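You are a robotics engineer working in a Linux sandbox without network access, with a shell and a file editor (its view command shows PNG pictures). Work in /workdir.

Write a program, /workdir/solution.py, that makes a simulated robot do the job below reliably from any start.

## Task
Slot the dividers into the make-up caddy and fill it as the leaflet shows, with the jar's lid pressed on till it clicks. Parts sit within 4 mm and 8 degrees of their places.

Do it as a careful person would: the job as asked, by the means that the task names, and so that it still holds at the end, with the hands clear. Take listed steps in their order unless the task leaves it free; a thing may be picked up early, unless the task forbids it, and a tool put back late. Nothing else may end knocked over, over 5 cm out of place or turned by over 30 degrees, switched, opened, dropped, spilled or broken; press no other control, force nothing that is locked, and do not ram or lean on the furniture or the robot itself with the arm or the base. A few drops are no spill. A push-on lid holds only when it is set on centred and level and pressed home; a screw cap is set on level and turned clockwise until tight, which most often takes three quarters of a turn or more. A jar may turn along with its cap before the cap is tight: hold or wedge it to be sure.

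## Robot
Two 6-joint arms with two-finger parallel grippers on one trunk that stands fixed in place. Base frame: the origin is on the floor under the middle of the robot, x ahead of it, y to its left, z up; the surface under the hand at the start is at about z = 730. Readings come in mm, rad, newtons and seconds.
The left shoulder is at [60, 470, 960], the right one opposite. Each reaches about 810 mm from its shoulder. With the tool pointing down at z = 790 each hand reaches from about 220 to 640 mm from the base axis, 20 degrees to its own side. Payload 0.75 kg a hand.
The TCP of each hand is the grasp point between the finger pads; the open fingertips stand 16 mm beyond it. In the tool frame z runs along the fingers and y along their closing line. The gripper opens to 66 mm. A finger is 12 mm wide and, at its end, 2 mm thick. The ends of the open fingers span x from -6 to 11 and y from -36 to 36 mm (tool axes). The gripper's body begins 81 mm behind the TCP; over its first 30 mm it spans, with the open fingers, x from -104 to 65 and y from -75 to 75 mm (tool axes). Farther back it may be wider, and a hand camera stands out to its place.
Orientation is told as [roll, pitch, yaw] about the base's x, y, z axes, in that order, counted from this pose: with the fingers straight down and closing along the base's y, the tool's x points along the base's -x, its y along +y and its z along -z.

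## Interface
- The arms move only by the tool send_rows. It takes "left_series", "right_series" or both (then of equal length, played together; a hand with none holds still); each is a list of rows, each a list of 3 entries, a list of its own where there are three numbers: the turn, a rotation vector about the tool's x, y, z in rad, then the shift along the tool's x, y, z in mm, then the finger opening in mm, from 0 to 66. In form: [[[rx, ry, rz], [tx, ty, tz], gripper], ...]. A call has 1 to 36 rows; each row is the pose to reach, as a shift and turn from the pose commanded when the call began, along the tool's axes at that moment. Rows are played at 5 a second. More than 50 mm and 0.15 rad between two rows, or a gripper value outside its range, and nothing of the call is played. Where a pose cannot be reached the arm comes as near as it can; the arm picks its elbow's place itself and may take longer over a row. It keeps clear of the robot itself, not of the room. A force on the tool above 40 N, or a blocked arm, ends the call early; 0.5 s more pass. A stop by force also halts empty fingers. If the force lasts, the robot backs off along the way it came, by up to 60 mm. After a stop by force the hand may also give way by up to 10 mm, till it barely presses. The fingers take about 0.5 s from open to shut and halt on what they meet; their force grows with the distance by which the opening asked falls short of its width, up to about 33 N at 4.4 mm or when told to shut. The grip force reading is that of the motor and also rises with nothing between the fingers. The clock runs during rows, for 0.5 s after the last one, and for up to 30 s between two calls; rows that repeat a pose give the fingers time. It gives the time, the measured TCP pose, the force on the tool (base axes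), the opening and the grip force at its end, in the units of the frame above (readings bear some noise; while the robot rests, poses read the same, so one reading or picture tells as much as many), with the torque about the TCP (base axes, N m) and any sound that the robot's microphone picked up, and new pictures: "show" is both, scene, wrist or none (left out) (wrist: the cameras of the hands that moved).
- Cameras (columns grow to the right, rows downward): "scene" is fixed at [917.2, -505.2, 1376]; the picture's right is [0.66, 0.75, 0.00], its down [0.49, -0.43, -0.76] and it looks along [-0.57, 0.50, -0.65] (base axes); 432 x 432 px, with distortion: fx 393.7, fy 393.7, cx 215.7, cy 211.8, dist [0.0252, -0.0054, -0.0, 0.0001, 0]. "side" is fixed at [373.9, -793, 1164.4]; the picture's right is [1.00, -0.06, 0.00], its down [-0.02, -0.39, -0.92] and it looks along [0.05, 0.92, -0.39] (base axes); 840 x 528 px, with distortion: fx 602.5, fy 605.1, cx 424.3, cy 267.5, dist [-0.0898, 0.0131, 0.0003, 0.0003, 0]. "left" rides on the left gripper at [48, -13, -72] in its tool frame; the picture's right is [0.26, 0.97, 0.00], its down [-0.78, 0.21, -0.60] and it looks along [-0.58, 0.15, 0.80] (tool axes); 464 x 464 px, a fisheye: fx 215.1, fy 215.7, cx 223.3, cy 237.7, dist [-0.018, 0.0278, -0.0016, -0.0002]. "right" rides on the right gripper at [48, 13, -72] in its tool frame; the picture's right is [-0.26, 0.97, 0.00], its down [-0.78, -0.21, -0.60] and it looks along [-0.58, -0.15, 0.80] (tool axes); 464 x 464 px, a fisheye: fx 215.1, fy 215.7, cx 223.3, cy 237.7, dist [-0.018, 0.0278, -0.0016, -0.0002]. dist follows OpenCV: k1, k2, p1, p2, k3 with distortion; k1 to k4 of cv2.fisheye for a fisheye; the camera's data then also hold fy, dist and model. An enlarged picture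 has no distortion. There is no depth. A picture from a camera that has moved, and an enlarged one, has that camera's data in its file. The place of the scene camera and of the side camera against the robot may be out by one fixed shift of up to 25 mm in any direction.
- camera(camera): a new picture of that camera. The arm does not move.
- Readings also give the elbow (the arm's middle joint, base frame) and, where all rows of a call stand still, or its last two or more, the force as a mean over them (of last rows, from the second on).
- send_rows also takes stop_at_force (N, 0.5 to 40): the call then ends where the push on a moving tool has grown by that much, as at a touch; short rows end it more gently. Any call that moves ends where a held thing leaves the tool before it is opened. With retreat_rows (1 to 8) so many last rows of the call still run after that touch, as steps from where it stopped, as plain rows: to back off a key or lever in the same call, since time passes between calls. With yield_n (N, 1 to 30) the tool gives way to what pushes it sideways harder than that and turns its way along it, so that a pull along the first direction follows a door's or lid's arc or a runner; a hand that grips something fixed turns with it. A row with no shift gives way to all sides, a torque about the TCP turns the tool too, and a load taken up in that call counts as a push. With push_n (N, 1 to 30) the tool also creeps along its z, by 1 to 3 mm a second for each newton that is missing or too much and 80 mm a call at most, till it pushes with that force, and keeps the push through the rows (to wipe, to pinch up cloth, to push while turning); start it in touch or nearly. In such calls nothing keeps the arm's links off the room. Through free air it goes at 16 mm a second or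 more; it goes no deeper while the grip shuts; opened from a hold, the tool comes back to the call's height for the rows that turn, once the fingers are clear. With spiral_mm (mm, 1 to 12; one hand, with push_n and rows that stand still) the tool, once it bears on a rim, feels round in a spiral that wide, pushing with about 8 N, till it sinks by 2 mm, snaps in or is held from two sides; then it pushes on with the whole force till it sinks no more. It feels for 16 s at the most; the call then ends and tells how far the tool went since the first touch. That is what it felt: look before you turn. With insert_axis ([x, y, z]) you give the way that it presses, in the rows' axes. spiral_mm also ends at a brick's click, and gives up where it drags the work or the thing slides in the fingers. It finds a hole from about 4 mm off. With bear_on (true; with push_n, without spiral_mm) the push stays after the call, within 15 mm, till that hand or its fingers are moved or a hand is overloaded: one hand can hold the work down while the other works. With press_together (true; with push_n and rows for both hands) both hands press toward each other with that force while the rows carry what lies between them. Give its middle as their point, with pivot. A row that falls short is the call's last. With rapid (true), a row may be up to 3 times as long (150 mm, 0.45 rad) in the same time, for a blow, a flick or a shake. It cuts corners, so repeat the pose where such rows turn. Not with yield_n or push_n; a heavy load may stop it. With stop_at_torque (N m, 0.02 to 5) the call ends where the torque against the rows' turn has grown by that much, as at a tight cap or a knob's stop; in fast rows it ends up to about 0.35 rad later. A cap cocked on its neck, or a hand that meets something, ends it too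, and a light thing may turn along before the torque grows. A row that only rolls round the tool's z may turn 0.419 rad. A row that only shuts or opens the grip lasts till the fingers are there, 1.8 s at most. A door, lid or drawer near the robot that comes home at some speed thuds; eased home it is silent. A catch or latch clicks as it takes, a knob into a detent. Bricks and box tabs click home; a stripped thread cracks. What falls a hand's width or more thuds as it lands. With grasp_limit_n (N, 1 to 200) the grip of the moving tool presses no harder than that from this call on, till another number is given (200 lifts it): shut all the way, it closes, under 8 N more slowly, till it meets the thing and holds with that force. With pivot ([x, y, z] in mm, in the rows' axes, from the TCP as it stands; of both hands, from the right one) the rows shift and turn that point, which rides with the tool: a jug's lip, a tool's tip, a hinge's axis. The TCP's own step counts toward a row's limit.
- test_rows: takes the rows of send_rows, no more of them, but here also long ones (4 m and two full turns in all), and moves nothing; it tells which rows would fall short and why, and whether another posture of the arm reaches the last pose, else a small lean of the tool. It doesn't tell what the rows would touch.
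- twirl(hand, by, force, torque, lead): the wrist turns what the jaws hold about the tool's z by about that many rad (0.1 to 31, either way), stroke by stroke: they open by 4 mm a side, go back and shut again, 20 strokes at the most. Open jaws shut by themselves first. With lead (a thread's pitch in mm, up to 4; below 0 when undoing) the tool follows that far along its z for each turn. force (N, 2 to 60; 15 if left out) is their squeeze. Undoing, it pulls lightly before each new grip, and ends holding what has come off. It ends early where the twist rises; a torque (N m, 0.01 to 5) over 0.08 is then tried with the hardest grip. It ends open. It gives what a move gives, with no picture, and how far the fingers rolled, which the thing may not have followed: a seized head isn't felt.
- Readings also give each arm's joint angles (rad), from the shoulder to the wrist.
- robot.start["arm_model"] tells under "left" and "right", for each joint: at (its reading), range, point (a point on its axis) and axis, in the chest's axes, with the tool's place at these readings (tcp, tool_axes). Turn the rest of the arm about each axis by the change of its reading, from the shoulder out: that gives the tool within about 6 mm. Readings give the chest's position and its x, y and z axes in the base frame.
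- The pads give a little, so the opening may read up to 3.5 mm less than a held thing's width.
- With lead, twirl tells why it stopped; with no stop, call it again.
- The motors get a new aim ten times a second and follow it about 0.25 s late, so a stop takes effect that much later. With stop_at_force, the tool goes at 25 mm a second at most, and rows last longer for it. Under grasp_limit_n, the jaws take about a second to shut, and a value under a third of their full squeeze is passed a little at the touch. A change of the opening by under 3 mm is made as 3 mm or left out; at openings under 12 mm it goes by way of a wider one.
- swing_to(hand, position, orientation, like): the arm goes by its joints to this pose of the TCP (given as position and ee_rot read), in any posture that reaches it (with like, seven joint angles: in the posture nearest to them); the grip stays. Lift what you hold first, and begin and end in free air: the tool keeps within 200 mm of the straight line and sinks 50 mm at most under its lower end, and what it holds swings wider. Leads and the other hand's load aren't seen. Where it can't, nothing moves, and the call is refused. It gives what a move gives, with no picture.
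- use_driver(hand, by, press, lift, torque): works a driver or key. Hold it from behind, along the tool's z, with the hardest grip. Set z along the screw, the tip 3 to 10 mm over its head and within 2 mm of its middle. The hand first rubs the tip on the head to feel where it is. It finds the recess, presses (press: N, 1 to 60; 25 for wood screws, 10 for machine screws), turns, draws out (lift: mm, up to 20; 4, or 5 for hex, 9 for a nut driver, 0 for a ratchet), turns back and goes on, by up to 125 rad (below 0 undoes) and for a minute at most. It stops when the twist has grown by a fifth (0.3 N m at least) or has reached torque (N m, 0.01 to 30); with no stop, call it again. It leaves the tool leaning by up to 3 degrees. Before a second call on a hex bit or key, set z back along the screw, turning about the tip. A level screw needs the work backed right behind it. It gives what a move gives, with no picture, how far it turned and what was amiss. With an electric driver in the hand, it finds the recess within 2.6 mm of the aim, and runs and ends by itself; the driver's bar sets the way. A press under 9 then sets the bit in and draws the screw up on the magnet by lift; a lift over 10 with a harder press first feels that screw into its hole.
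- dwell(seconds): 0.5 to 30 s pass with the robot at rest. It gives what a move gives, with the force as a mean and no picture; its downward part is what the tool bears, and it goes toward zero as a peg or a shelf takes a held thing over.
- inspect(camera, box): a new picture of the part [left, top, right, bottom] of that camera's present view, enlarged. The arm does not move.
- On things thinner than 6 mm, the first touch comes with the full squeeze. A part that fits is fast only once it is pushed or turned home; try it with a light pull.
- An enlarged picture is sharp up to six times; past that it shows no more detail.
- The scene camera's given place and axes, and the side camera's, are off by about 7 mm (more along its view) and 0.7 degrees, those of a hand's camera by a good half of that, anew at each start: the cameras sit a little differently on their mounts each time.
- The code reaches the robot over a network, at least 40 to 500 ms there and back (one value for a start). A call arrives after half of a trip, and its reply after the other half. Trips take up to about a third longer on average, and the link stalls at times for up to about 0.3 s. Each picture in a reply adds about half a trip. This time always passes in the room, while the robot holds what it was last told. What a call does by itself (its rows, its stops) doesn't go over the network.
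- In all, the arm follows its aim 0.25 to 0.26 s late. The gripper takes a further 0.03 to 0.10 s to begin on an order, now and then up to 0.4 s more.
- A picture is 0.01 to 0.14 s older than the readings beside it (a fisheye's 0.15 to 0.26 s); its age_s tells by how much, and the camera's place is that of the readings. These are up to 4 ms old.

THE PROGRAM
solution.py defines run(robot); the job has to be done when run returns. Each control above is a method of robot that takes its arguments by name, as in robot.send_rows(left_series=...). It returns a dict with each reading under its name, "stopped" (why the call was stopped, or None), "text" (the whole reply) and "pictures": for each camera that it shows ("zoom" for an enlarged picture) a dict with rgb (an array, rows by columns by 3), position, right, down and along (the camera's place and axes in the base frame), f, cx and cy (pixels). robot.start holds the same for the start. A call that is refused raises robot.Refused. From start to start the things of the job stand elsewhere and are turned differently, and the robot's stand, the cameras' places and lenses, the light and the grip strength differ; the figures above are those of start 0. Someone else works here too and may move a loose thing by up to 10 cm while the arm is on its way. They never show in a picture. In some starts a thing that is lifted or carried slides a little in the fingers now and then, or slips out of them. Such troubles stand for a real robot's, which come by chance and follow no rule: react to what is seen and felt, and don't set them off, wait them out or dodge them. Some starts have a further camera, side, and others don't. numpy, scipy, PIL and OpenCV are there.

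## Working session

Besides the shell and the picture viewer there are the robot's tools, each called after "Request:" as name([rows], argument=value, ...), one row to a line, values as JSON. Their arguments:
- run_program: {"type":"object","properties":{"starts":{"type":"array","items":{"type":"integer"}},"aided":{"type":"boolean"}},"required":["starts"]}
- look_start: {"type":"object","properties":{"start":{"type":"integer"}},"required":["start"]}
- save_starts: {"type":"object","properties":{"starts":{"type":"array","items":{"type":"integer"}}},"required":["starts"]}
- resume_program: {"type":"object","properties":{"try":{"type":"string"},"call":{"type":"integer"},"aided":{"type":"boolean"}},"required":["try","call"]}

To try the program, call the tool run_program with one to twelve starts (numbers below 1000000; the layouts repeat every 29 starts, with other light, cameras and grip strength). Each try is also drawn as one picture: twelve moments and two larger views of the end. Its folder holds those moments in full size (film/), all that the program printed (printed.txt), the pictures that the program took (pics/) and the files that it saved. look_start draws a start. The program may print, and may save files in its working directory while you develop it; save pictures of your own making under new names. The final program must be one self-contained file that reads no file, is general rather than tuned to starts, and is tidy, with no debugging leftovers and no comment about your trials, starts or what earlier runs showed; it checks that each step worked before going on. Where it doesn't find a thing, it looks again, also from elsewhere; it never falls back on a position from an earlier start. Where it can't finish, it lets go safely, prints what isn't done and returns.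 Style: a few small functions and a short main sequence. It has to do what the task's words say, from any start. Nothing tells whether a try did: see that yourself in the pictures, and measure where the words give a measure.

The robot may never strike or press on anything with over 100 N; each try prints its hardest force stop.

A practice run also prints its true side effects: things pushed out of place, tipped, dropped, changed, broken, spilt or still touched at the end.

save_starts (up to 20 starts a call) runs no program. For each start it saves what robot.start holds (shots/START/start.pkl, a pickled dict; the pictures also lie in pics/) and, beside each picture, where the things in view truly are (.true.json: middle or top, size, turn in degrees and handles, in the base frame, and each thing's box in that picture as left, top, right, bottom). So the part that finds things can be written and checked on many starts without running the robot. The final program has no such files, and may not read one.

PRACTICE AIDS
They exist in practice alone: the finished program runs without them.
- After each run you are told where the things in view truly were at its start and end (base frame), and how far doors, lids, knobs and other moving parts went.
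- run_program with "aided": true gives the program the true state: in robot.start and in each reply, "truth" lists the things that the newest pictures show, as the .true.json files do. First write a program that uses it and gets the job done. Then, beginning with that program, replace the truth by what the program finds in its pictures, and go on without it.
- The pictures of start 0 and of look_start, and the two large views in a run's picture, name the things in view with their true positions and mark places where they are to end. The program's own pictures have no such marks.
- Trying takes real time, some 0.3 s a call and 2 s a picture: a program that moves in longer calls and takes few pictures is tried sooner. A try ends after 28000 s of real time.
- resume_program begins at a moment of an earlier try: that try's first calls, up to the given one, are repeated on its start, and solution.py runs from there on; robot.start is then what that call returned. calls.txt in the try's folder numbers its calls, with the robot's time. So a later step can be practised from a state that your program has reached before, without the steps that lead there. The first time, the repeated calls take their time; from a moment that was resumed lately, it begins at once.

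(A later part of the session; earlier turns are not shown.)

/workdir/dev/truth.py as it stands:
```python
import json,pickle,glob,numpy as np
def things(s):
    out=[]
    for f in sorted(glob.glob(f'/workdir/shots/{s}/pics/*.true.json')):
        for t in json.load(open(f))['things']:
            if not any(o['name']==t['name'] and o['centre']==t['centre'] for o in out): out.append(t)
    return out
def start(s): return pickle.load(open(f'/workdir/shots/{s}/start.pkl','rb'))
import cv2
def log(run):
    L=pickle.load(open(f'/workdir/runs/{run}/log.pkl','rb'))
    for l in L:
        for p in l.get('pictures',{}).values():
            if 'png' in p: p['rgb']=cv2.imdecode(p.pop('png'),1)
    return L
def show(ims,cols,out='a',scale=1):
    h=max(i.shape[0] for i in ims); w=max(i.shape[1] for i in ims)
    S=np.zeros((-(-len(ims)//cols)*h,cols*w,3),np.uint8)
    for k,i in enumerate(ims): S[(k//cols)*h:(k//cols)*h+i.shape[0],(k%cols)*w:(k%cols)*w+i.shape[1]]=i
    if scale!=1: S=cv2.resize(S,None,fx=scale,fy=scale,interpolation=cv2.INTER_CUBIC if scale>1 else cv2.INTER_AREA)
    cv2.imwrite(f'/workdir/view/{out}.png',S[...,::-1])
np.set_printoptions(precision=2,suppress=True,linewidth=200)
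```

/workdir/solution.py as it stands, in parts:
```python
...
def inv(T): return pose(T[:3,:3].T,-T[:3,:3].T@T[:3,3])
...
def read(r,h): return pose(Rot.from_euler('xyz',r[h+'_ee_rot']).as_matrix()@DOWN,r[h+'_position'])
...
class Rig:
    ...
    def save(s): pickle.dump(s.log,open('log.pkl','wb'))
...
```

View /workdir/view/a.png

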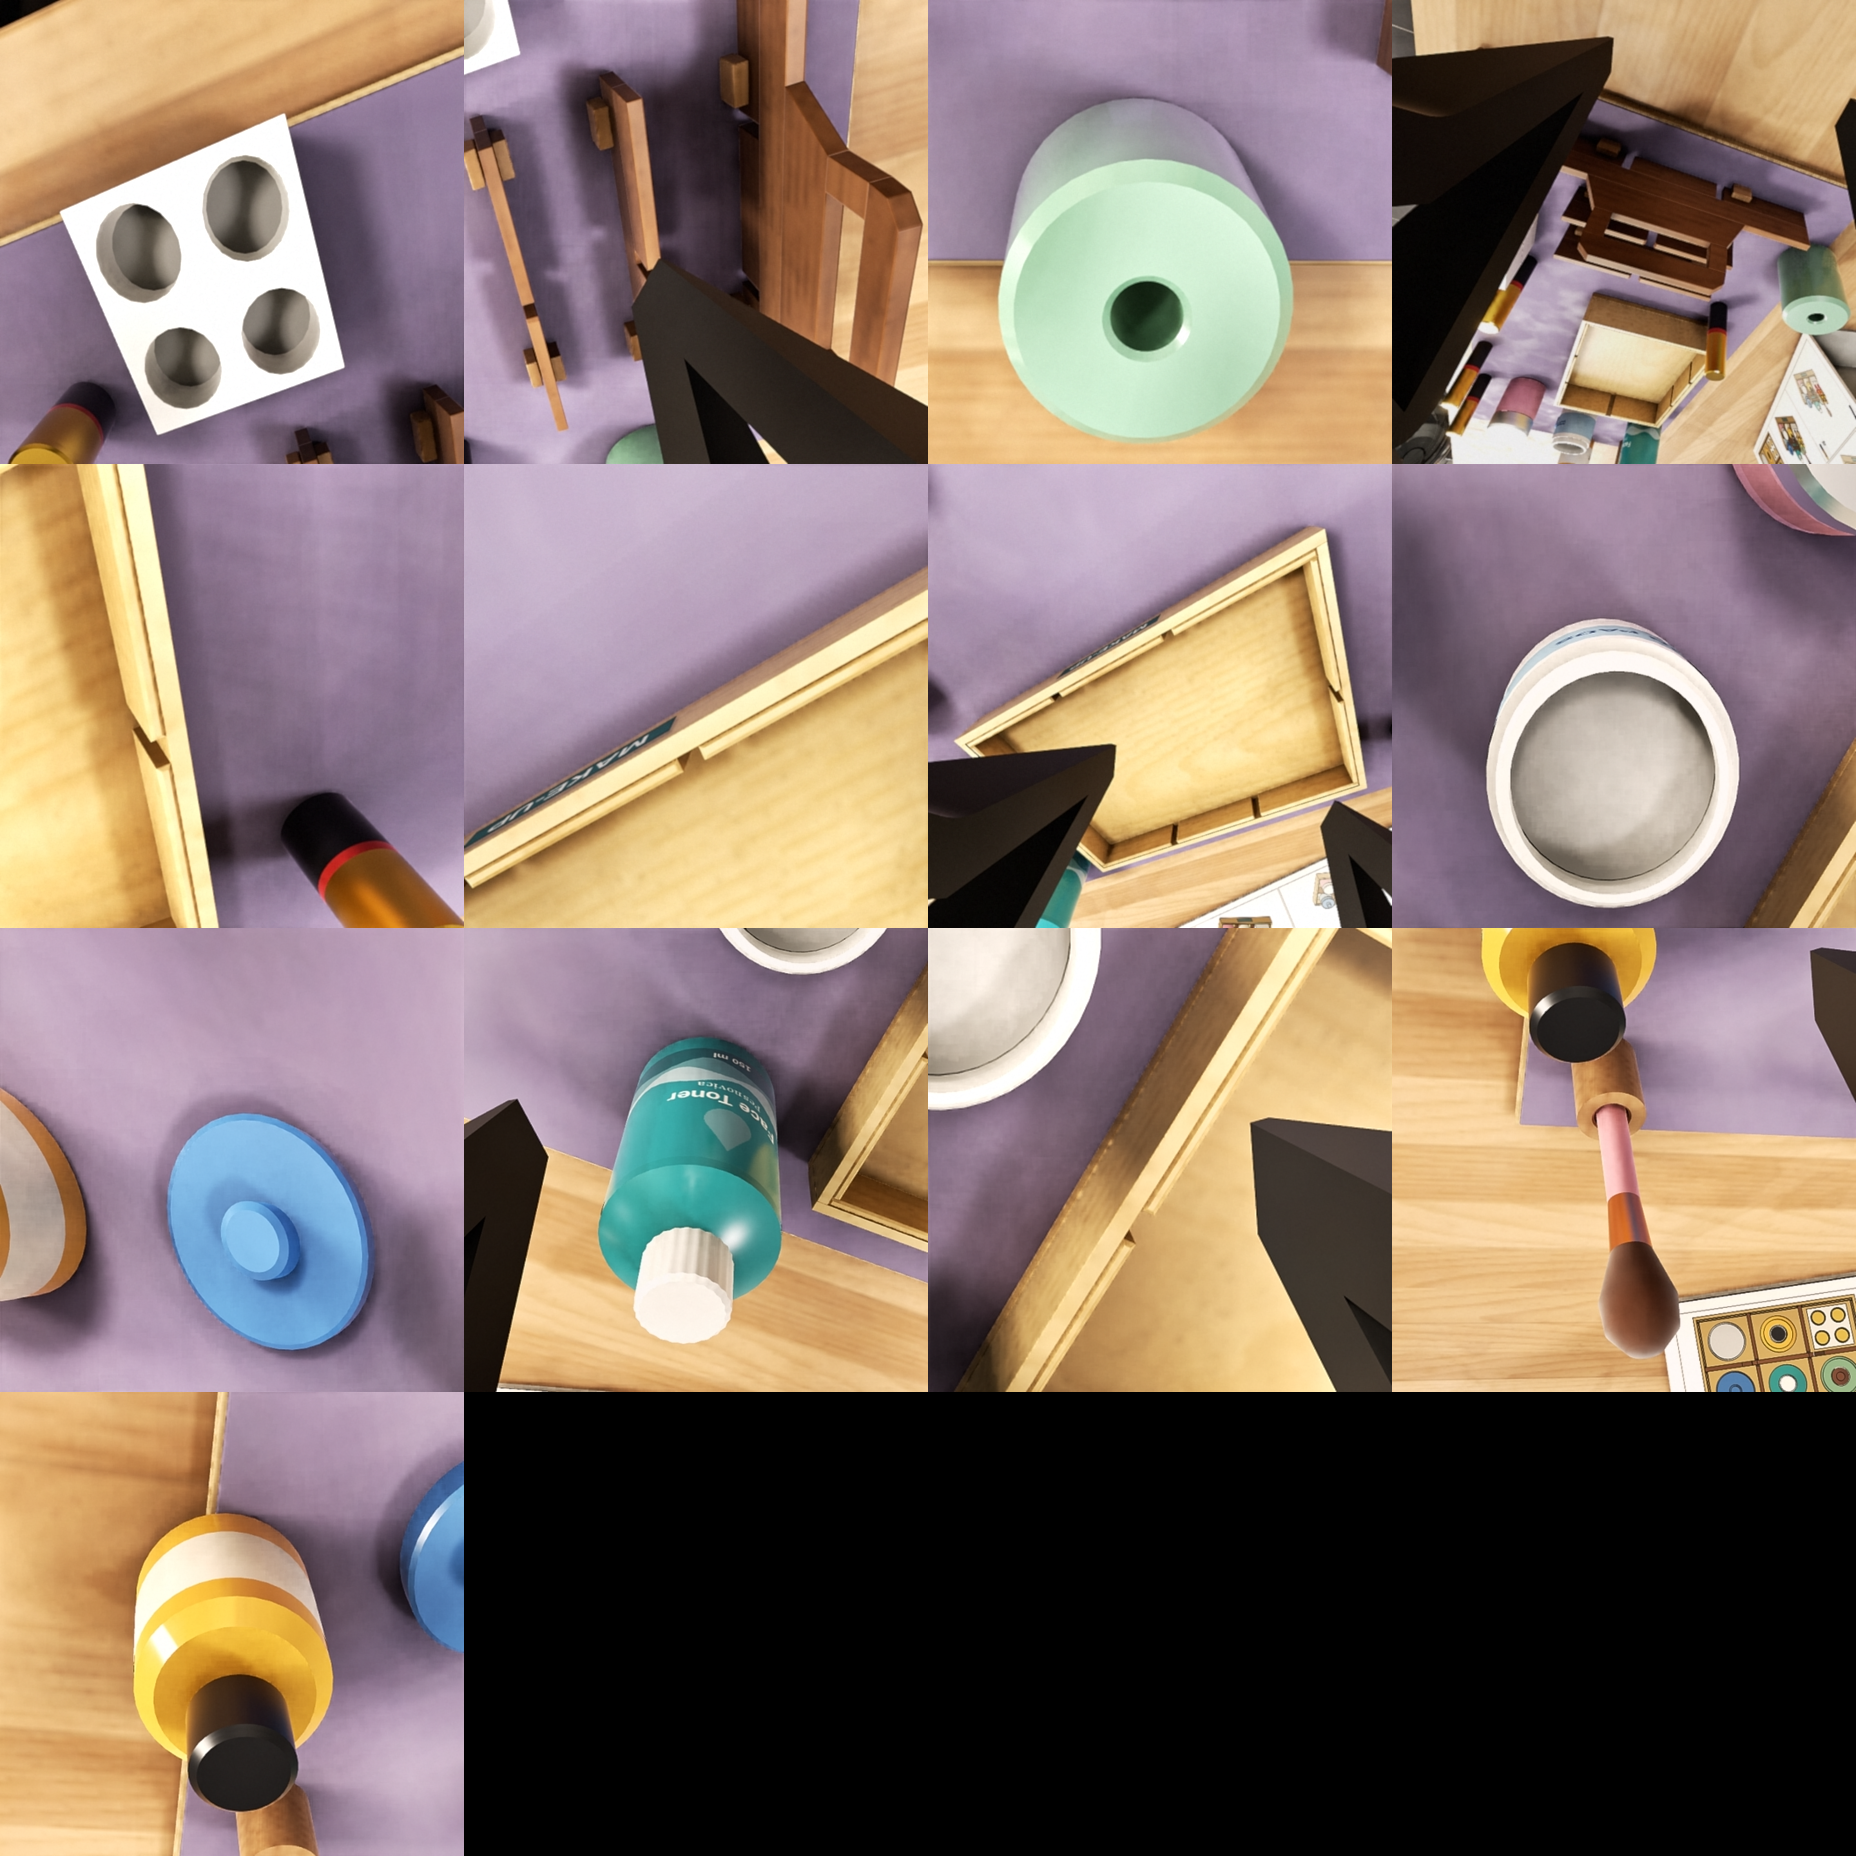

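View /workdir/view/b.png

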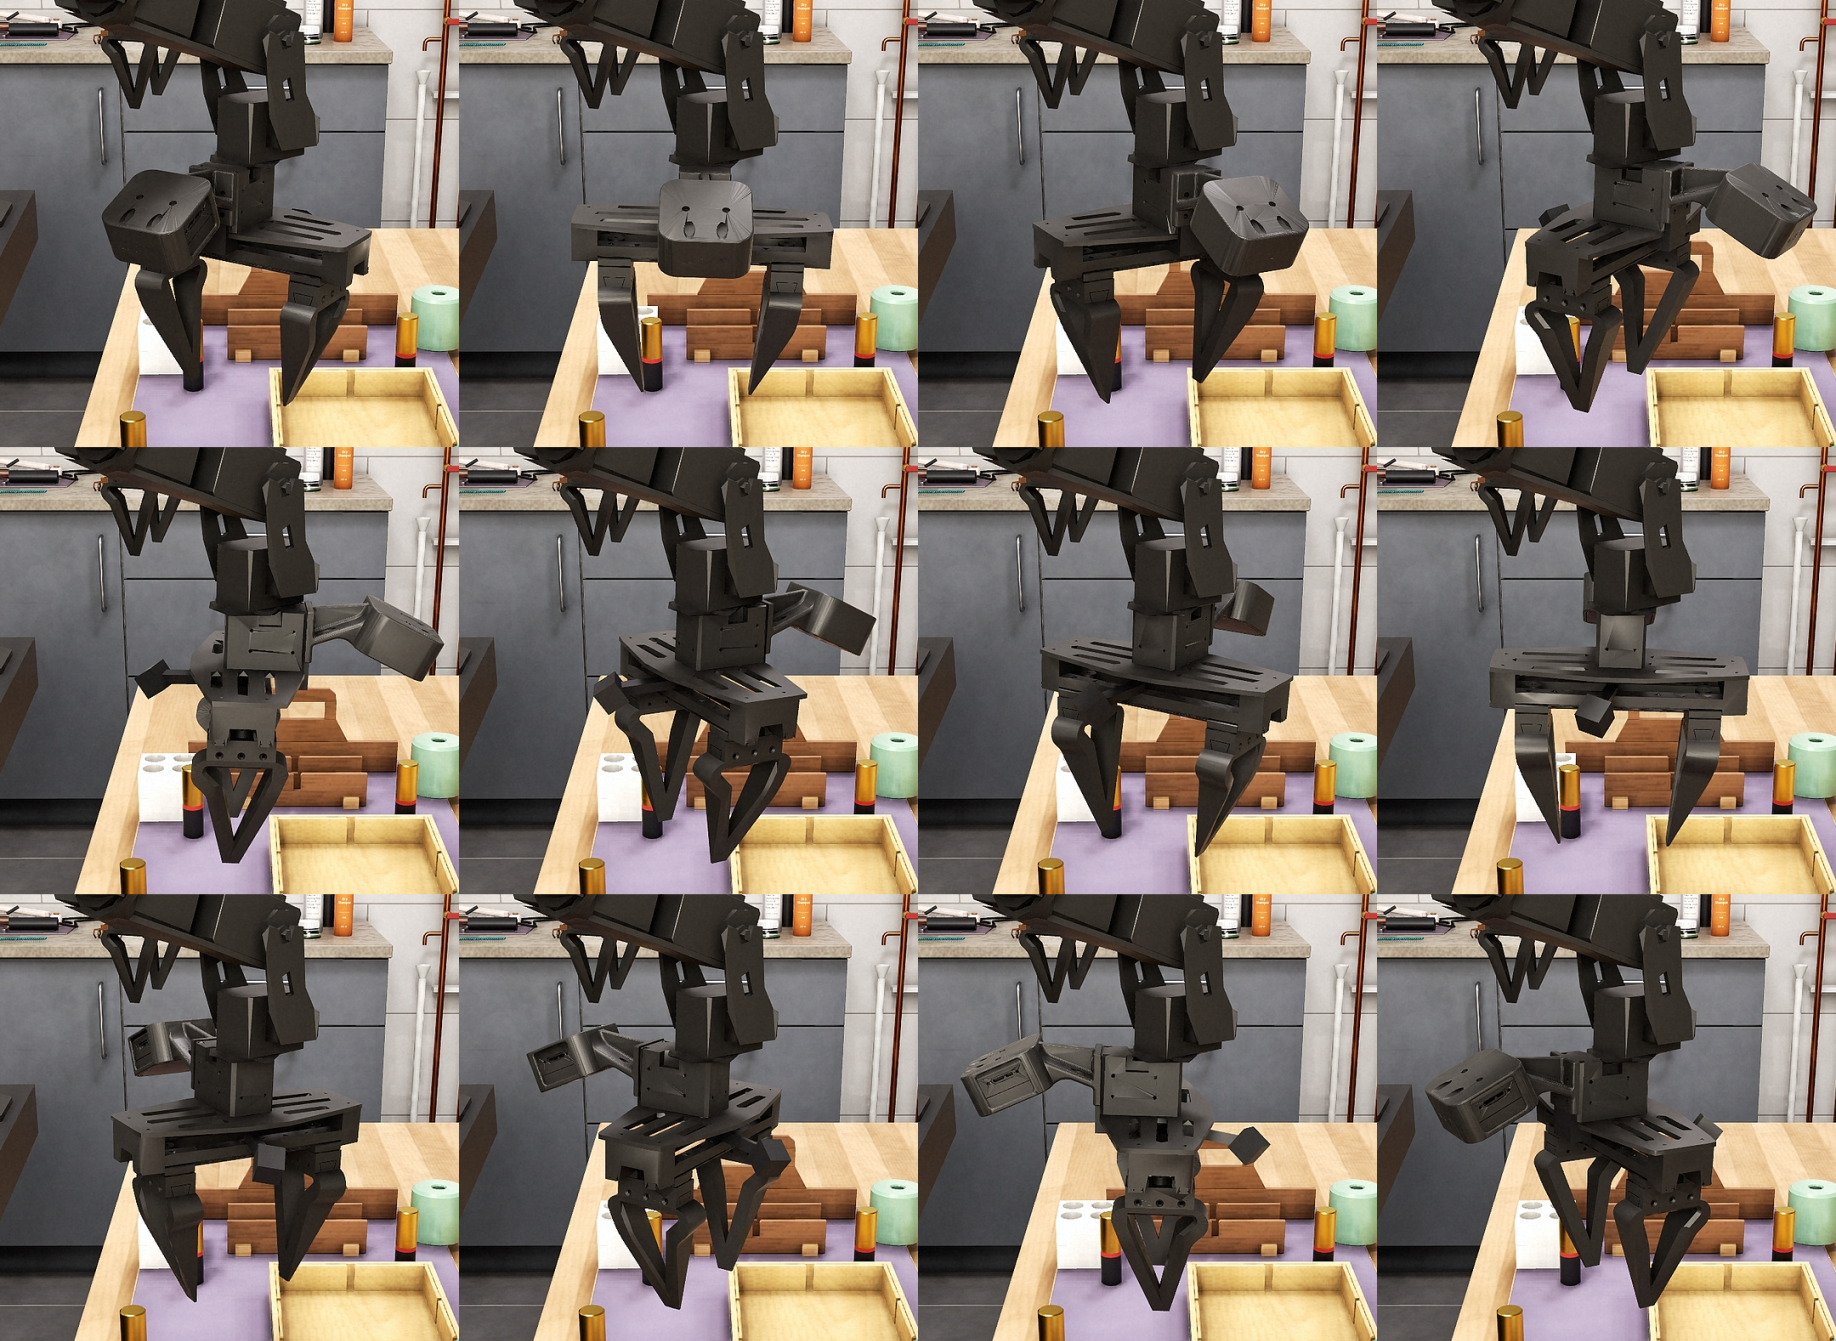

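```bash
cd /workdir
mkdir -p src; cat > src/a_geometry.py <<'E'
"""Builds the make-up caddy in the leaflet's order, guided by the two hand cameras.

All poses are 4x4 matrices in mm. The parts' shapes are fitted to the edges in the
pictures; this gives where the parts are and where the hands truly are.
"""
import itertools

import cv2
import numpy as np
from numpy.linalg import norm
from scipy.spatial import ConvexHull
from scipy.spatial.transform import Rotation

DEG = np.pi / 180
UP = np.array([0.0, 0.0, 1.0])


# ---------------------------------------------------------------- poses

def pose(rot=np.eye(3), at=(0, 0, 0)):
    matrix = np.eye(4)
    matrix[:3, :3], matrix[:3, 3] = rot, at
    return matrix


def turn(x=0.0, y=0.0, z=0.0):
    return pose(cv2.Rodrigues(np.array([x, y, z], float))[0])


def shift(x=0.0, y=0.0, z=0.0):
    return pose(at=(x, y, z))


def inverse(matrix):
    return np.linalg.inv(matrix)


def apply(matrix, points):
    return np.asarray(points, float) @ matrix[:3, :3].T + matrix[:3, 3]


def nudged(matrix, step):
    """The pose after a shift step[:3] and a turn step[3:] about its own origin."""
    return pose(turn(*step[3:])[:3, :3] @ matrix[:3, :3], matrix[:3, 3] + step[:3])


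def offset(start, end):
    """The step that nudges start into end."""
    rot = Rotation.from_matrix(end[:3, :3] @ start[:3, :3].T)
    return np.r_[end[:3, 3] - start[:3, 3], rot.as_rotvec()]


def unit(vectors):
    return vectors / (norm(vectors, axis=-1, keepdims=True) + 1e-12)


def spread(mm, degrees, frame=np.eye(4)):
    """The covariance of a pose, from its standard deviations along a frame's axes."""
    axes = np.kron(np.eye(2), frame[:3, :3])
    return axes @ np.diag(np.r_[np.ones(3) * mm, np.ones(3) * degrees * DEG] ** 2) @ axes.T


# ---------------------------------------------------------------- solids

def along_lines(lines, step):
    """Evenly spaced points on line segments, and the lines' directions there."""
    spans = lines[:, 1] - lines[:, 0]
    counts = np.round(norm(spans, axis=1) / step).astype(int)
    which = np.repeat(np.arange(len(lines)), counts)
    share = (np.arange(len(which)) - (np.cumsum(counts) - counts)[which] + 0.5) / counts[which]
    return lines[which, 0] + share[:, None] * spans[which], unit(spans)[which]


class Block:
    """A convex solid with flat faces."""

    def __init__(self, corners, colour):
        self.corners, self.colour = np.array(corners, float), colour
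        planes = np.unique(ConvexHull(self.corners).equations.round(6), axis=0)
        self.normals, self.levels = planes[:, :3], planes[:, 3]
        on = np.abs(self.corners @ self.normals.T + self.levels) < 0.01
        pairs = itertools.combinations(range(len(on)), 2)
        self.lines = self.corners[[[a, b] for a, b in pairs if (on[a] & on[b]).sum() > 1], :]

    def gap(self, points):
        return (self.normals @ points.T + self.levels[:, None]).max(0)

    def hit(self, eye, rays):
        """Where rays enter the solid (inf for a miss), and the surface normals there."""
        slope = self.normals @ rays.T + 1e-12
        depth = -(self.normals @ eye + self.levels)[:, None] / slope
        entries = np.where(slope < 0, depth, -np.inf)
        enter, leave = entries.max(0), np.where(slope > 0, depth, np.inf).min(0)
        return np.where((0 < enter) & (enter < leave), enter, np.inf), self.normals[entries.argmax(0)]

    def outline(self, eye, step):
        return along_lines(self.lines, step)


class Drum:
    """An upright cylinder or cut cone."""

    def __init__(self, r0, z0, r1, z1, colour, x=0.0, y=0.0):
        self.rings, self.colour, self.axis = ((r0, z0), (r1, z1)), colour, np.array([x, y, 0.0])
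        self.z0, self.z1, self.taper = z0, z1, (r1 - r0) / (z1 - z0)
        self.waist = r0 - self.taper * z0
        self.corners = np.vstack([self.ring(r, z, np.arange(4) * np.pi / 2) for r, z in self.rings])

    def ring(self, radius, z, angles):
        return self.axis + np.stack([radius * np.cos(angles), radius * np.sin(angles), z + 0 * angles], 1)

    def gap(self, points):
        x, y, z = (points - self.axis).T
        side = (np.hypot(x, y) - self.waist - self.taper * z) / np.hypot(1, self.taper)
        return np.maximum(side, np.maximum(self.z0 - z, z - self.z1))

    def hit(self, eye, rays):
        eye, (x, y, z) = eye - self.axis, rays.T
        wide = self.waist + self.taper * eye[2]
        a = x * x + y * y - (self.taper * z) ** 2 + 1e-12
        b = eye[0] * x + eye[1] * y - wide * self.taper * z
        root = b * b - a * (eye[0] ** 2 + eye[1] ** 2 - wide ** 2)
        depth = (-b - np.sqrt(np.abs(root))) / a
        level = eye[2] + depth * z
        normals = unit(np.stack([eye[0] + depth * x, eye[1] + depth * y,
                                 -self.taper * (self.waist + self.taper * level)], 1))
        depth[(root < 0) | (depth < 0) | (level < self.z0) | (level > self.z1)] = np.inf
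        for (radius, end), facing in zip(self.rings, (-1, 1)):
            if facing * (eye[2] - end) > 0:
                far = (end - eye[2]) / (z + 1e-12)
                on = (far > 0) & (np.hypot(eye[0] + far * x, eye[1] + far * y) < radius)
                depth[on], normals[on] = far[on], facing * UP
        return depth, normals

    def outline(self, eye, step):
        pieces = []
        for radius, z in self.rings:
            angles = np.linspace(0, 2 * np.pi, int(2 * np.pi * radius / step) + 3, endpoint=False)
            pieces.append((self.ring(radius, z, angles), self.ring(1, 0, angles + np.pi / 2) - self.axis))
        x, y, z = eye - self.axis
        grazing = (self.waist + self.taper * z) / (np.hypot(x, y) + 1e-9)
        if abs(grazing) < 1:
            angles = np.arctan2(y, x) + np.arccos(grazing) * np.array([-1, 1])
            pieces.append(along_lines(np.stack([self.ring(r, z, angles) for r, z in self.rings], 1), step))
        return [np.vstack(part) for part in zip(*pieces)]


def box(xs, ys, zs, colour):
    return Block(list(itertools.product(xs, ys, zs)), colour)


def plate(outline, ys, colour):
    return Block([(x, y, z) for x, z in outline for y in ys], colour)


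def lathe(colour, *profile):
    """Drums along a profile of (radius, height) points."""
    return [Drum(*low, *high, colour) for low, high in zip(profile, profile[1:]) if high[1] > low[1]]


class Thing:
    """A rigid body: its solids, where it is believed to be, and how sure that is."""

    def __init__(self, name, solids, at=np.eye(4)):
        self.name, self.solids, self.pose, self.cov = name, solids, at, spread(1, 1)
        corners = np.vstack([solid.corners for solid in solids])
        self.low, self.high = corners.min(0), corners.max(0)
        self.middle, self.radius = (self.low + self.high) / 2, norm(self.high - self.low) / 2

    def centre(self):
        return apply(self.pose, self.middle)

    def gap(self, points, within=30):
        """How far points lie outside the thing, up to a limit."""
        local = (points - self.pose[:3, 3]) @ self.pose[:3, :3]
        near = np.flatnonzero(((local > self.low - within) & (local < self.high + within)).all(1))
        gaps = np.full(len(points), float(within))
        if len(near):
            gaps[near] = np.min([solid.gap(local[near]) for solid in self.solids], 0).clip(max=within)
        return gaps
E
cat > src/b_parts.py <<'E'


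# ---------------------------------------------------------------- the kit

PURPLE, BEECH, PINE, WALNUT = (175, 150, 190), (240, 200, 150), (245, 215, 140), (140, 85, 50)
WHITE, BLACK, GREY, GOLD, RED = (245, 243, 240), (25, 22, 22), (130, 125, 120), (215, 150, 40), (220, 55, 45)
MINT, TEAL, YELLOW, PINK = (175, 220, 180), (35, 165, 160), (255, 205, 65), (245, 165, 180)
BLUE, SKY, COPPER, SILVER = (75, 140, 210), (175, 205, 235), (200, 95, 35), (205, 200, 200)
WELLS = list(itertools.product((-13.5, 13.5), (13.5, -13.5)))

SHAPES = {
    "table": [box((-1200, 1200), (-220, 700), (-40, -10), BEECH)],
    "board": [box((-360, 360), (-160, 160), (-10, -1.5), BEECH), box((-360, 360), (-160, 160), (-1.5, 0), PURPLE),
              Drum(15, 0, 15, 35, (215, 150, 95), 325, 115)],
    "tray": [box((-112, 112), (-68, 68), (0, 6), (225, 190, 115))]
    + [box((-120, 120), (68 * s, 76 * s), (0, 32), PINE) for s in (-1, 1)]
    + [box((112 * s, 120 * s), (-68, 68), (0, 32), PINE) for s in (-1, 1)],
    "short divider": [box((-71, 71), (-2.5, 2.5), (0, 18), WALNUT)]
    + [box((4 * s, 71 * s), (-2.5, 2.5), (18, 36), WALNUT) for s in (-1, 1)],
    "handle divider": [box(xs, (-3, 3), (0, 18), WALNUT) for xs in ((-115, -41.5), (-34.5, 34.5), (41.5, 115))]
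    + [box((-115, 115), (-3, 3), (18, 36), WALNUT),
       plate([(-60, 36), (60, 36), (46, 60), (-46, 60)], (-3, 3), WALNUT),
       plate([(-46, 80), (46, 80), (46, 90), (40, 96), (-40, 96), (-46, 90)], (-3, 3), WALNUT)]
    + [box((34 * s, 46 * s), (-3, 3), (60, 80), WALNUT) for s in (-1, 1)],
    "cotton pad jar": lathe(WHITE, (25.5, 0), (27, 1.5), (27, 22)) + lathe(SKY, (27, 22), (27, 46))
    + lathe(WHITE, (27, 46), (27, 51), (24.5, 51), (24.5, 58)) + lathe((190, 187, 182), (21.5, 58), (21.5, 58.05)),
    "toner bottle": lathe(TEAL, (25.5, 0), (27, 1.5), (27, 88), (13, 99)) + lathe(WHITE, (13, 99), (13, 118)),
    "brush stand": lathe(MINT, (27, 0), (28, 1), (28, 53), (25, 56)) + lathe((40, 65, 45), (7, 56), (7, 56.05)),
    "jar lid": lathe(BLUE, (28, 0), (28, 11.5), (26.5, 13), (9, 13), (9, 25.5), (7.5, 27)),
    "blusher brush": lathe(PINK, (6, 0), (6, 75)) + lathe(COPPER, (6.5, 75), (7.5, 95))
    + lathe((130, 80, 55), (7.5, 95), (13, 112), (12, 126), (6, 135)),
    "cold cream jar": lathe(PINK, (25.5, 0), (27, 1.5), (27, 43)) + lathe(SILVER, (27.5, 43), (27.5, 56.5), (26, 58)),
    "cologne bottle": lathe(YELLOW, (24.5, 0), (26, 1.5), (26, 12)) + lathe(WHITE, (26, 12), (26, 42))
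    + lathe(YELLOW, (26, 42), (26, 50), (21, 58), (8.5, 61), (8.5, 64)) + lathe(BLACK, (13, 64), (13, 82.5), (11.5, 84)),
    "lipstick holder": [box((-29, 29), (-29, 29), (0, 52), WHITE)]
    + [Drum(11.5, 52, 11.5, 52.05, GREY, x, y) for x, y in WELLS],
    "gold lipstick": lathe(BLACK, (10, 0), (10, 27)) + lathe(RED, (10, 27), (10, 32))
    + lathe(GOLD, (10, 32), (10, 68.5), (8.5, 70)),
}
E
cat > src/c_vision.py <<'E'


# ---------------------------------------------------------------- fitting shapes to pictures

TONES = np.array([[0.2, 0.35, 0.1], [0.8, -0.8, 0.0], [0.4, 0.4, -0.8]], np.float32)


class View:
    """A picture, its lens, and the camera's believed pose."""

    def __init__(self, picture, at, cov):
        self.rgb, self.pose, self.cov = picture["rgb"], at, cov
        self.focal = np.array([picture["f"], picture.get("fy", picture["f"])])
        self.middle = np.array([picture["cx"], picture["cy"]]) - 0.5
        self.fisheye = picture.get("model") == "fisheye"
        self.angles = np.linspace(0, 1.45, 3000)
        self.radii = np.tan(self.angles)
        if self.fisheye:
            self.radii = self.angles * np.polyval([*picture["dist"][::-1], 1], self.angles ** 2)
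        self.blinds = []

    def project(self, points):
        local = (points - self.pose[:3, 3]) @ self.pose[:3, :3]
        off = np.hypot(local[..., 0], local[..., 1]) + 1e-9
        radius = np.interp(np.arctan2(off, local[..., 2]), self.angles, self.radii)
        return self.middle + self.focal * local[..., :2] * (radius / off)[..., None]

    def rays(self, pixels):
        flat = (pixels - self.middle) / self.focal
        angle = np.interp(norm(flat, axis=-1, keepdims=True), self.radii, self.angles)
        return np.concatenate([unit(flat) * np.sin(angle), np.cos(angle)], -1) @ self.pose[:3, :3].T

    def shows(self, pixels, margin=4):
        size = np.array(self.rgb.shape[1::-1])
        inside = ((pixels > margin) & (pixels < size - 1 - margin)).all(-1)
        return inside & (norm(pixels - self.middle, axis=-1) < 1.12 * self.focal[0] - margin) if self.fisheye else inside

    def sample(self, image, pixels):
        return cv2.remap(image, pixels.astype(np.float32), None, cv2.INTER_LINEAR, borderMode=cv2.BORDER_REPLICATE)


def trace(things, eye, rays):
    """For each ray: the depth, expected colour and identity of the first solid that it meets."""
    depth, colour, which = np.full(len(rays), np.inf), np.full((len(rays), 3), 150.0), np.zeros(len(rays), int)
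    for thing in things:
        towards = thing.centre() - eye
        clear = towards @ towards - thing.radius ** 2
        near = np.flatnonzero(rays @ towards > np.sqrt(clear)) if clear > 0 else np.arange(len(rays))
        rot = thing.pose[:3, :3]
        local_eye, local_rays = (eye - thing.pose[:3, 3]) @ rot, rays[near] @ rot
        for solid in thing.solids if len(near) else ():
            far, normals = solid.hit(local_eye, local_rays)
            first = far < depth[near]
            light = 0.75 + 0.25 * normals[first] @ rot[2]
            hits = near[first]
            depth[hits], colour[hits], which[hits] = far[first], np.outer(light, solid.colour), id(solid)
    return depth, colour, which


class Edges:
    """The edges that some things should show in a view, and the picture's contrast across each."""

    def __init__(self, view, things, others, reach):
        eye, pieces = view.pose[:3, 3], []
        for index, thing in enumerate(things):
            local_eye = apply(inverse(thing.pose), eye)
            step = max(5 * norm(local_eye - thing.middle) / view.focal[0], thing.radius / 25)
            for solid in thing.solids:
                local, tangents = solid.outline(local_eye, step)
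                pieces.append((local, apply(thing.pose, local), tangents @ thing.pose[:3, :3].T,
                               np.full(len(local), index), np.full(len(local), id(solid))))
        local, points, tangents, owner, solid = (np.concatenate(part) for part in zip(*pieces))
        pixels = view.project(points)
        across = unit(view.project(points + 0.2 * tangents) - pixels)[:, ::-1] * (1, -1)
        keep = np.flatnonzero(view.shows(pixels))
        probes = pixels[keep] + np.array([0, -0.8, 0.8])[:, None, None] * across[keep]
        depth, colour, which = trace(things + others + view.blinds, eye, view.rays(probes.reshape(-1, 2)))
        colour, which = colour.reshape(3, -1, 3), which.reshape(3, -1)
        change = (colour[2] - colour[1]) @ TONES.T
        seen = ((depth[:len(keep)] > norm(points[keep] - eye, axis=1) - 1) & (norm(change, axis=1) > 22)
                & (which[1:] == solid[keep]).any(0))
        keep = keep[seen]
        self.view, self.local, self.owner = view, local[keep], owner[keep]
        self.pixels, self.across = pixels[keep], across[keep]
        self.find_peaks(unit(change[seen]), reach)

    def find_peaks(self, expected, reach):
        """Finds, across each edge, the colour steps of the expected kind."""
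        steps = np.arange(-reach - 2, reach + 2.1, 0.5)
        self.places, self.strength = np.zeros((2, len(expected), len(steps) - 6))
        if not len(expected):
            return
        spots = self.pixels[:, None] + steps[:, None] * self.across[:, None]
        along, image = self.across[:, None, ::-1] * (1, -1), self.view.rgb.astype(np.float32)
        profile = sum(self.view.sample(image, spots + k * along) for k in (-1.2, 0, 1.2)) @ TONES.T / 3
        slope = (profile[:, 4:] + profile[:, 3:-1] - profile[:, 1:-3] - profile[:, :-4]) / 2
        size = norm(slope, axis=2)
        alike = np.einsum("nsc,nc->ns", unit(slope), expected)[:, 1:-1]
        before, here, after = size[:, :-2], size[:, 1:-1], size[:, 2:]
        peak = (here > before) & (here >= after) & (here > 7) & (alike > 0.1) & self.view.shows(spots[:, 3:-3], 2)
        self.places = steps[3:-3] + 0.25 * peak * (after - before) / np.maximum(2 * here - before - after, 1e-6)
        self.strength = peak * (0.3 + 0.7 * alike) * here / (here + 25)

    def match(self, things, blur):
        """The edges' world points, how many pixels each is off its best peak, and that peak's weight."""
        poses = np.array([thing.pose for thing in things])[self.owner]
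        points = np.einsum("nij,nj->ni", poses[:, :3, :3], self.local) + poses[:, :3, 3]
        misses = self.places - ((self.view.project(points) - self.pixels) * self.across).sum(1)[:, None]
        weights = self.strength * np.exp(-0.5 * (misses / blur) ** 2)
        best = np.arange(len(points)), weights.argmax(1)
        return points, misses[best], weights[best]

    def equations(self, things, blur):
        """How each edge's miss changes with its thing's pose and with the camera's."""
        points, misses, weights = self.match(things, blur)
        moved = self.view.project(points[:, None] + 0.1 * np.eye(3)) - self.view.project(points)[:, None]
        slope = 10 * np.einsum("nkc,nc->nk", moved, self.across)
        origins = np.array([thing.pose[:3, 3] for thing in things])[self.owner]
        by_thing = np.hstack([slope, np.cross(points - origins, slope)])
        by_camera = -np.hstack([slope, np.cross(points - self.view.pose[:3, 3], slope)])
        return by_thing, by_camera, misses, weights


def fit(views, things, others, blurs=(6, 2.5, 1.2)):
    """Moves cameras and things, within their covariances, till the edges agree with the pictures.

    Returns for each thing the share of its edges that were found, their number, and its new covariance.
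    """
    bodies = things + views
    believed, size = [body.pose for body in bodies], 6 * len(bodies)
    prior = np.zeros((size, size))
    for i, body in enumerate(bodies):
        prior[6 * i:6 * i + 6, 6 * i:6 * i + 6] = inverse(body.cov)
    for blur in blurs:
        all_edges = [Edges(view, things, others, np.ceil(2.5 * blur)) for view in views]
        for shrink in (1, 0.85, 0.7, 0.6):
            info = prior.copy()
            pull = prior @ np.concatenate([offset(body.pose, at) for body, at in zip(bodies, believed)])
            for i, edges in enumerate(all_edges):
                by_thing, by_camera, misses, weights = edges.equations(things, blur * shrink)
                rows = np.zeros((len(misses), len(bodies), 6))
                rows[np.arange(len(misses)), edges.owner], rows[:, len(things) + i] = by_thing, by_camera
                rows, weights = rows.reshape(-1, size), weights / (blur * shrink) ** 2
                info += rows.T @ (rows * weights[:, None])
                pull += rows.T @ (weights * misses)
            for body, step in zip(bodies, np.linalg.solve(info, pull).reshape(-1, 6)):
                body.pose = nudged(body.pose, step)
    owner = np.concatenate([edges.owner for edges in all_edges])
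    found = np.concatenate([edges.match(things, 0.9)[2] > 0.12 for edges in all_edges])
    cov = inverse(info)
    return {thing: (found[owner == i].sum() / max((owner == i).sum(), 1), (owner == i).sum(),
                    cov[6 * i:6 * i + 6, 6 * i:6 * i + 6]) for i, thing in enumerate(things)}
E
cat > dev/lab.py <<'E'
import os; os.environ['OPENBLAS_NUM_THREADS']='1'
import glob,time,sys
from truth import *
import truth
for _f in sorted(glob.glob('/workdir/src/*.py')): exec(compile(open(_f).read(),_f,'exec'))
def campose(c): return pose(np.c_[c['right'],c['down'],c['along']],c['position'])
def ortho(T): return pose(Rotation.from_matrix(T[:3,:3]).as_matrix(),T[:3,3])
def true_board(T):
    A=[];B=[]
    for t in T:
        loc={'handle divider':(-318,0),'jar lid':(275,10),'blusher brush':(325,115),'purple work board':(0,0),'caddy tray':(0,45)}.get(t['name'])
        if loc: A.append(loc);B.append(t['centre'][:2])
    A=np.array(A)@[1,1j];B=np.array(B)@[1,1j]
    r=np.sum((B-B.mean())*np.conj(A-A.mean())); r/=abs(r); c=B.mean()-r*A.mean()
    return shift(c.real,c.imag,740)@turn(z=np.angle(r))
def true_things(s):
    T=truth.things(s); B=true_board(T)
    out=[Thing('board',SHAPES['board'],B),Thing('tray',SHAPES['tray'],B@shift(0,45,0))]
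    for t in T:
        if t['name'] in SHAPES and t['tilt']==0:
            out.append(Thing(t['name'],SHAPES[t['name']],shift(*t['centre'][:2],t['foot_top_z'][0])@turn(z=t['yaw']*DEG)))
    for t in out: t.cov=spread((.4,.4,.02),(.02,.02,.3))
    out[0].cov=spread(.01,.001)
    return out,[Thing('table',SHAPES['table'],B)]
def draw(view,things,others,k=2):
    im=cv2.resize(view.rgb,None,fx=k,fy=k,interpolation=cv2.INTER_CUBIC)
    e=Edges(view,things,others,3); p,m,w=e.match(things,0.9)
    for u,ww in zip(e.pixels,w): cv2.circle(im,tuple((((u+.5)*k-.5)*16).round().astype(int).tolist()),16,(0,255,0) if ww>0.12 else (255,0,0),-1,cv2.LINE_AA,4)
    return im
E
cd dev; cat > t1.py <<'E'
from lab import *
import json
TT,oth=true_things(0)
views=[]
for i in (6,7,8,9,10):
    c=json.load(open(f'../runs/004_start0/pics/{i:03d}_zoom.json')); c['rgb']=cv2.imread(f'../runs/004_start0/pics/{i:03d}_zoom.png')[...,::-1].copy()
    views.append(c)
c=start(0)['pictures']['side']; v=View(c,ortho(campose(c)),spread(15,1)); t=np.tan(v.angles); t=np.minimum(t,1.5)+1e-6*t; v.radii=t*(1+c['dist'][0]*t**2+c['dist'][1]*t**4)
P0=[t.pose for t in TT]
t0=time.time(); r=fit([v],TT,oth,(12,6,3,1.2)); print(time.time()-t0, offset(ortho(campose(c)),v.pose),[(t.name,round(a[0],2)) for t,a in r.items()])
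np.save('side0.npy',v.pose)
ims=[]
for c in views:
    for t,p in zip(TT,P0): t.pose=p
    z=View(c,v.pose,spread(.3,.1)); fit([z],TT,oth,(6,3,2)); ims.append(draw(z,TT,oth,1)); print(offset(v.pose,z.pose)*[1,1,1,600,600,600])
show([ims[i] for i in (0,2,3,4)],2)
E
python3 t1.py
```

```text
0.2529921531677246 [-2.9   9.56  7.67 -0.01 -0.    0.  ] [('board', np.float64(0.77)), ('tray', np.float64(0.94)), ('short divider', np.float64(0.94)), ('short divider', np.float64(0.89)), ('handle divider', np.float64(0.82)), ('lipstick holder', np.float64(0.92)), ('gold lipstick', np.float64(0.89)), ('gold lipstick', np.float64(0.8)), ('gold lipstick', np.float64(0.73)), ('gold lipstick', np.float64(0.72)), ('brush stand', np.float64(0.95)), ('blusher brush', np.float64(0.58)), ('cotton pad jar', np.float64(0.88)), ('toner bottle', np.float64(0.98)), ('cologne bottle', np.float64(0.78)), ('cold cream jar', np.float64(0.8)), ('jar lid', np.float64(1.0))]
[ 0.05  0.05 -0.22  0.25  1.09 -0.33]
[ 0.11  0.34 -0.15  0.01  0.3   0.06]
[ 0.13  0.46 -0.15 -0.12  0.7  -0.55]
[ 0.12  0.41 -0.08 -0.05  0.3  -0.29]
[ 0.1   0.37  0.03 -0.16  0.36  0.11]
```

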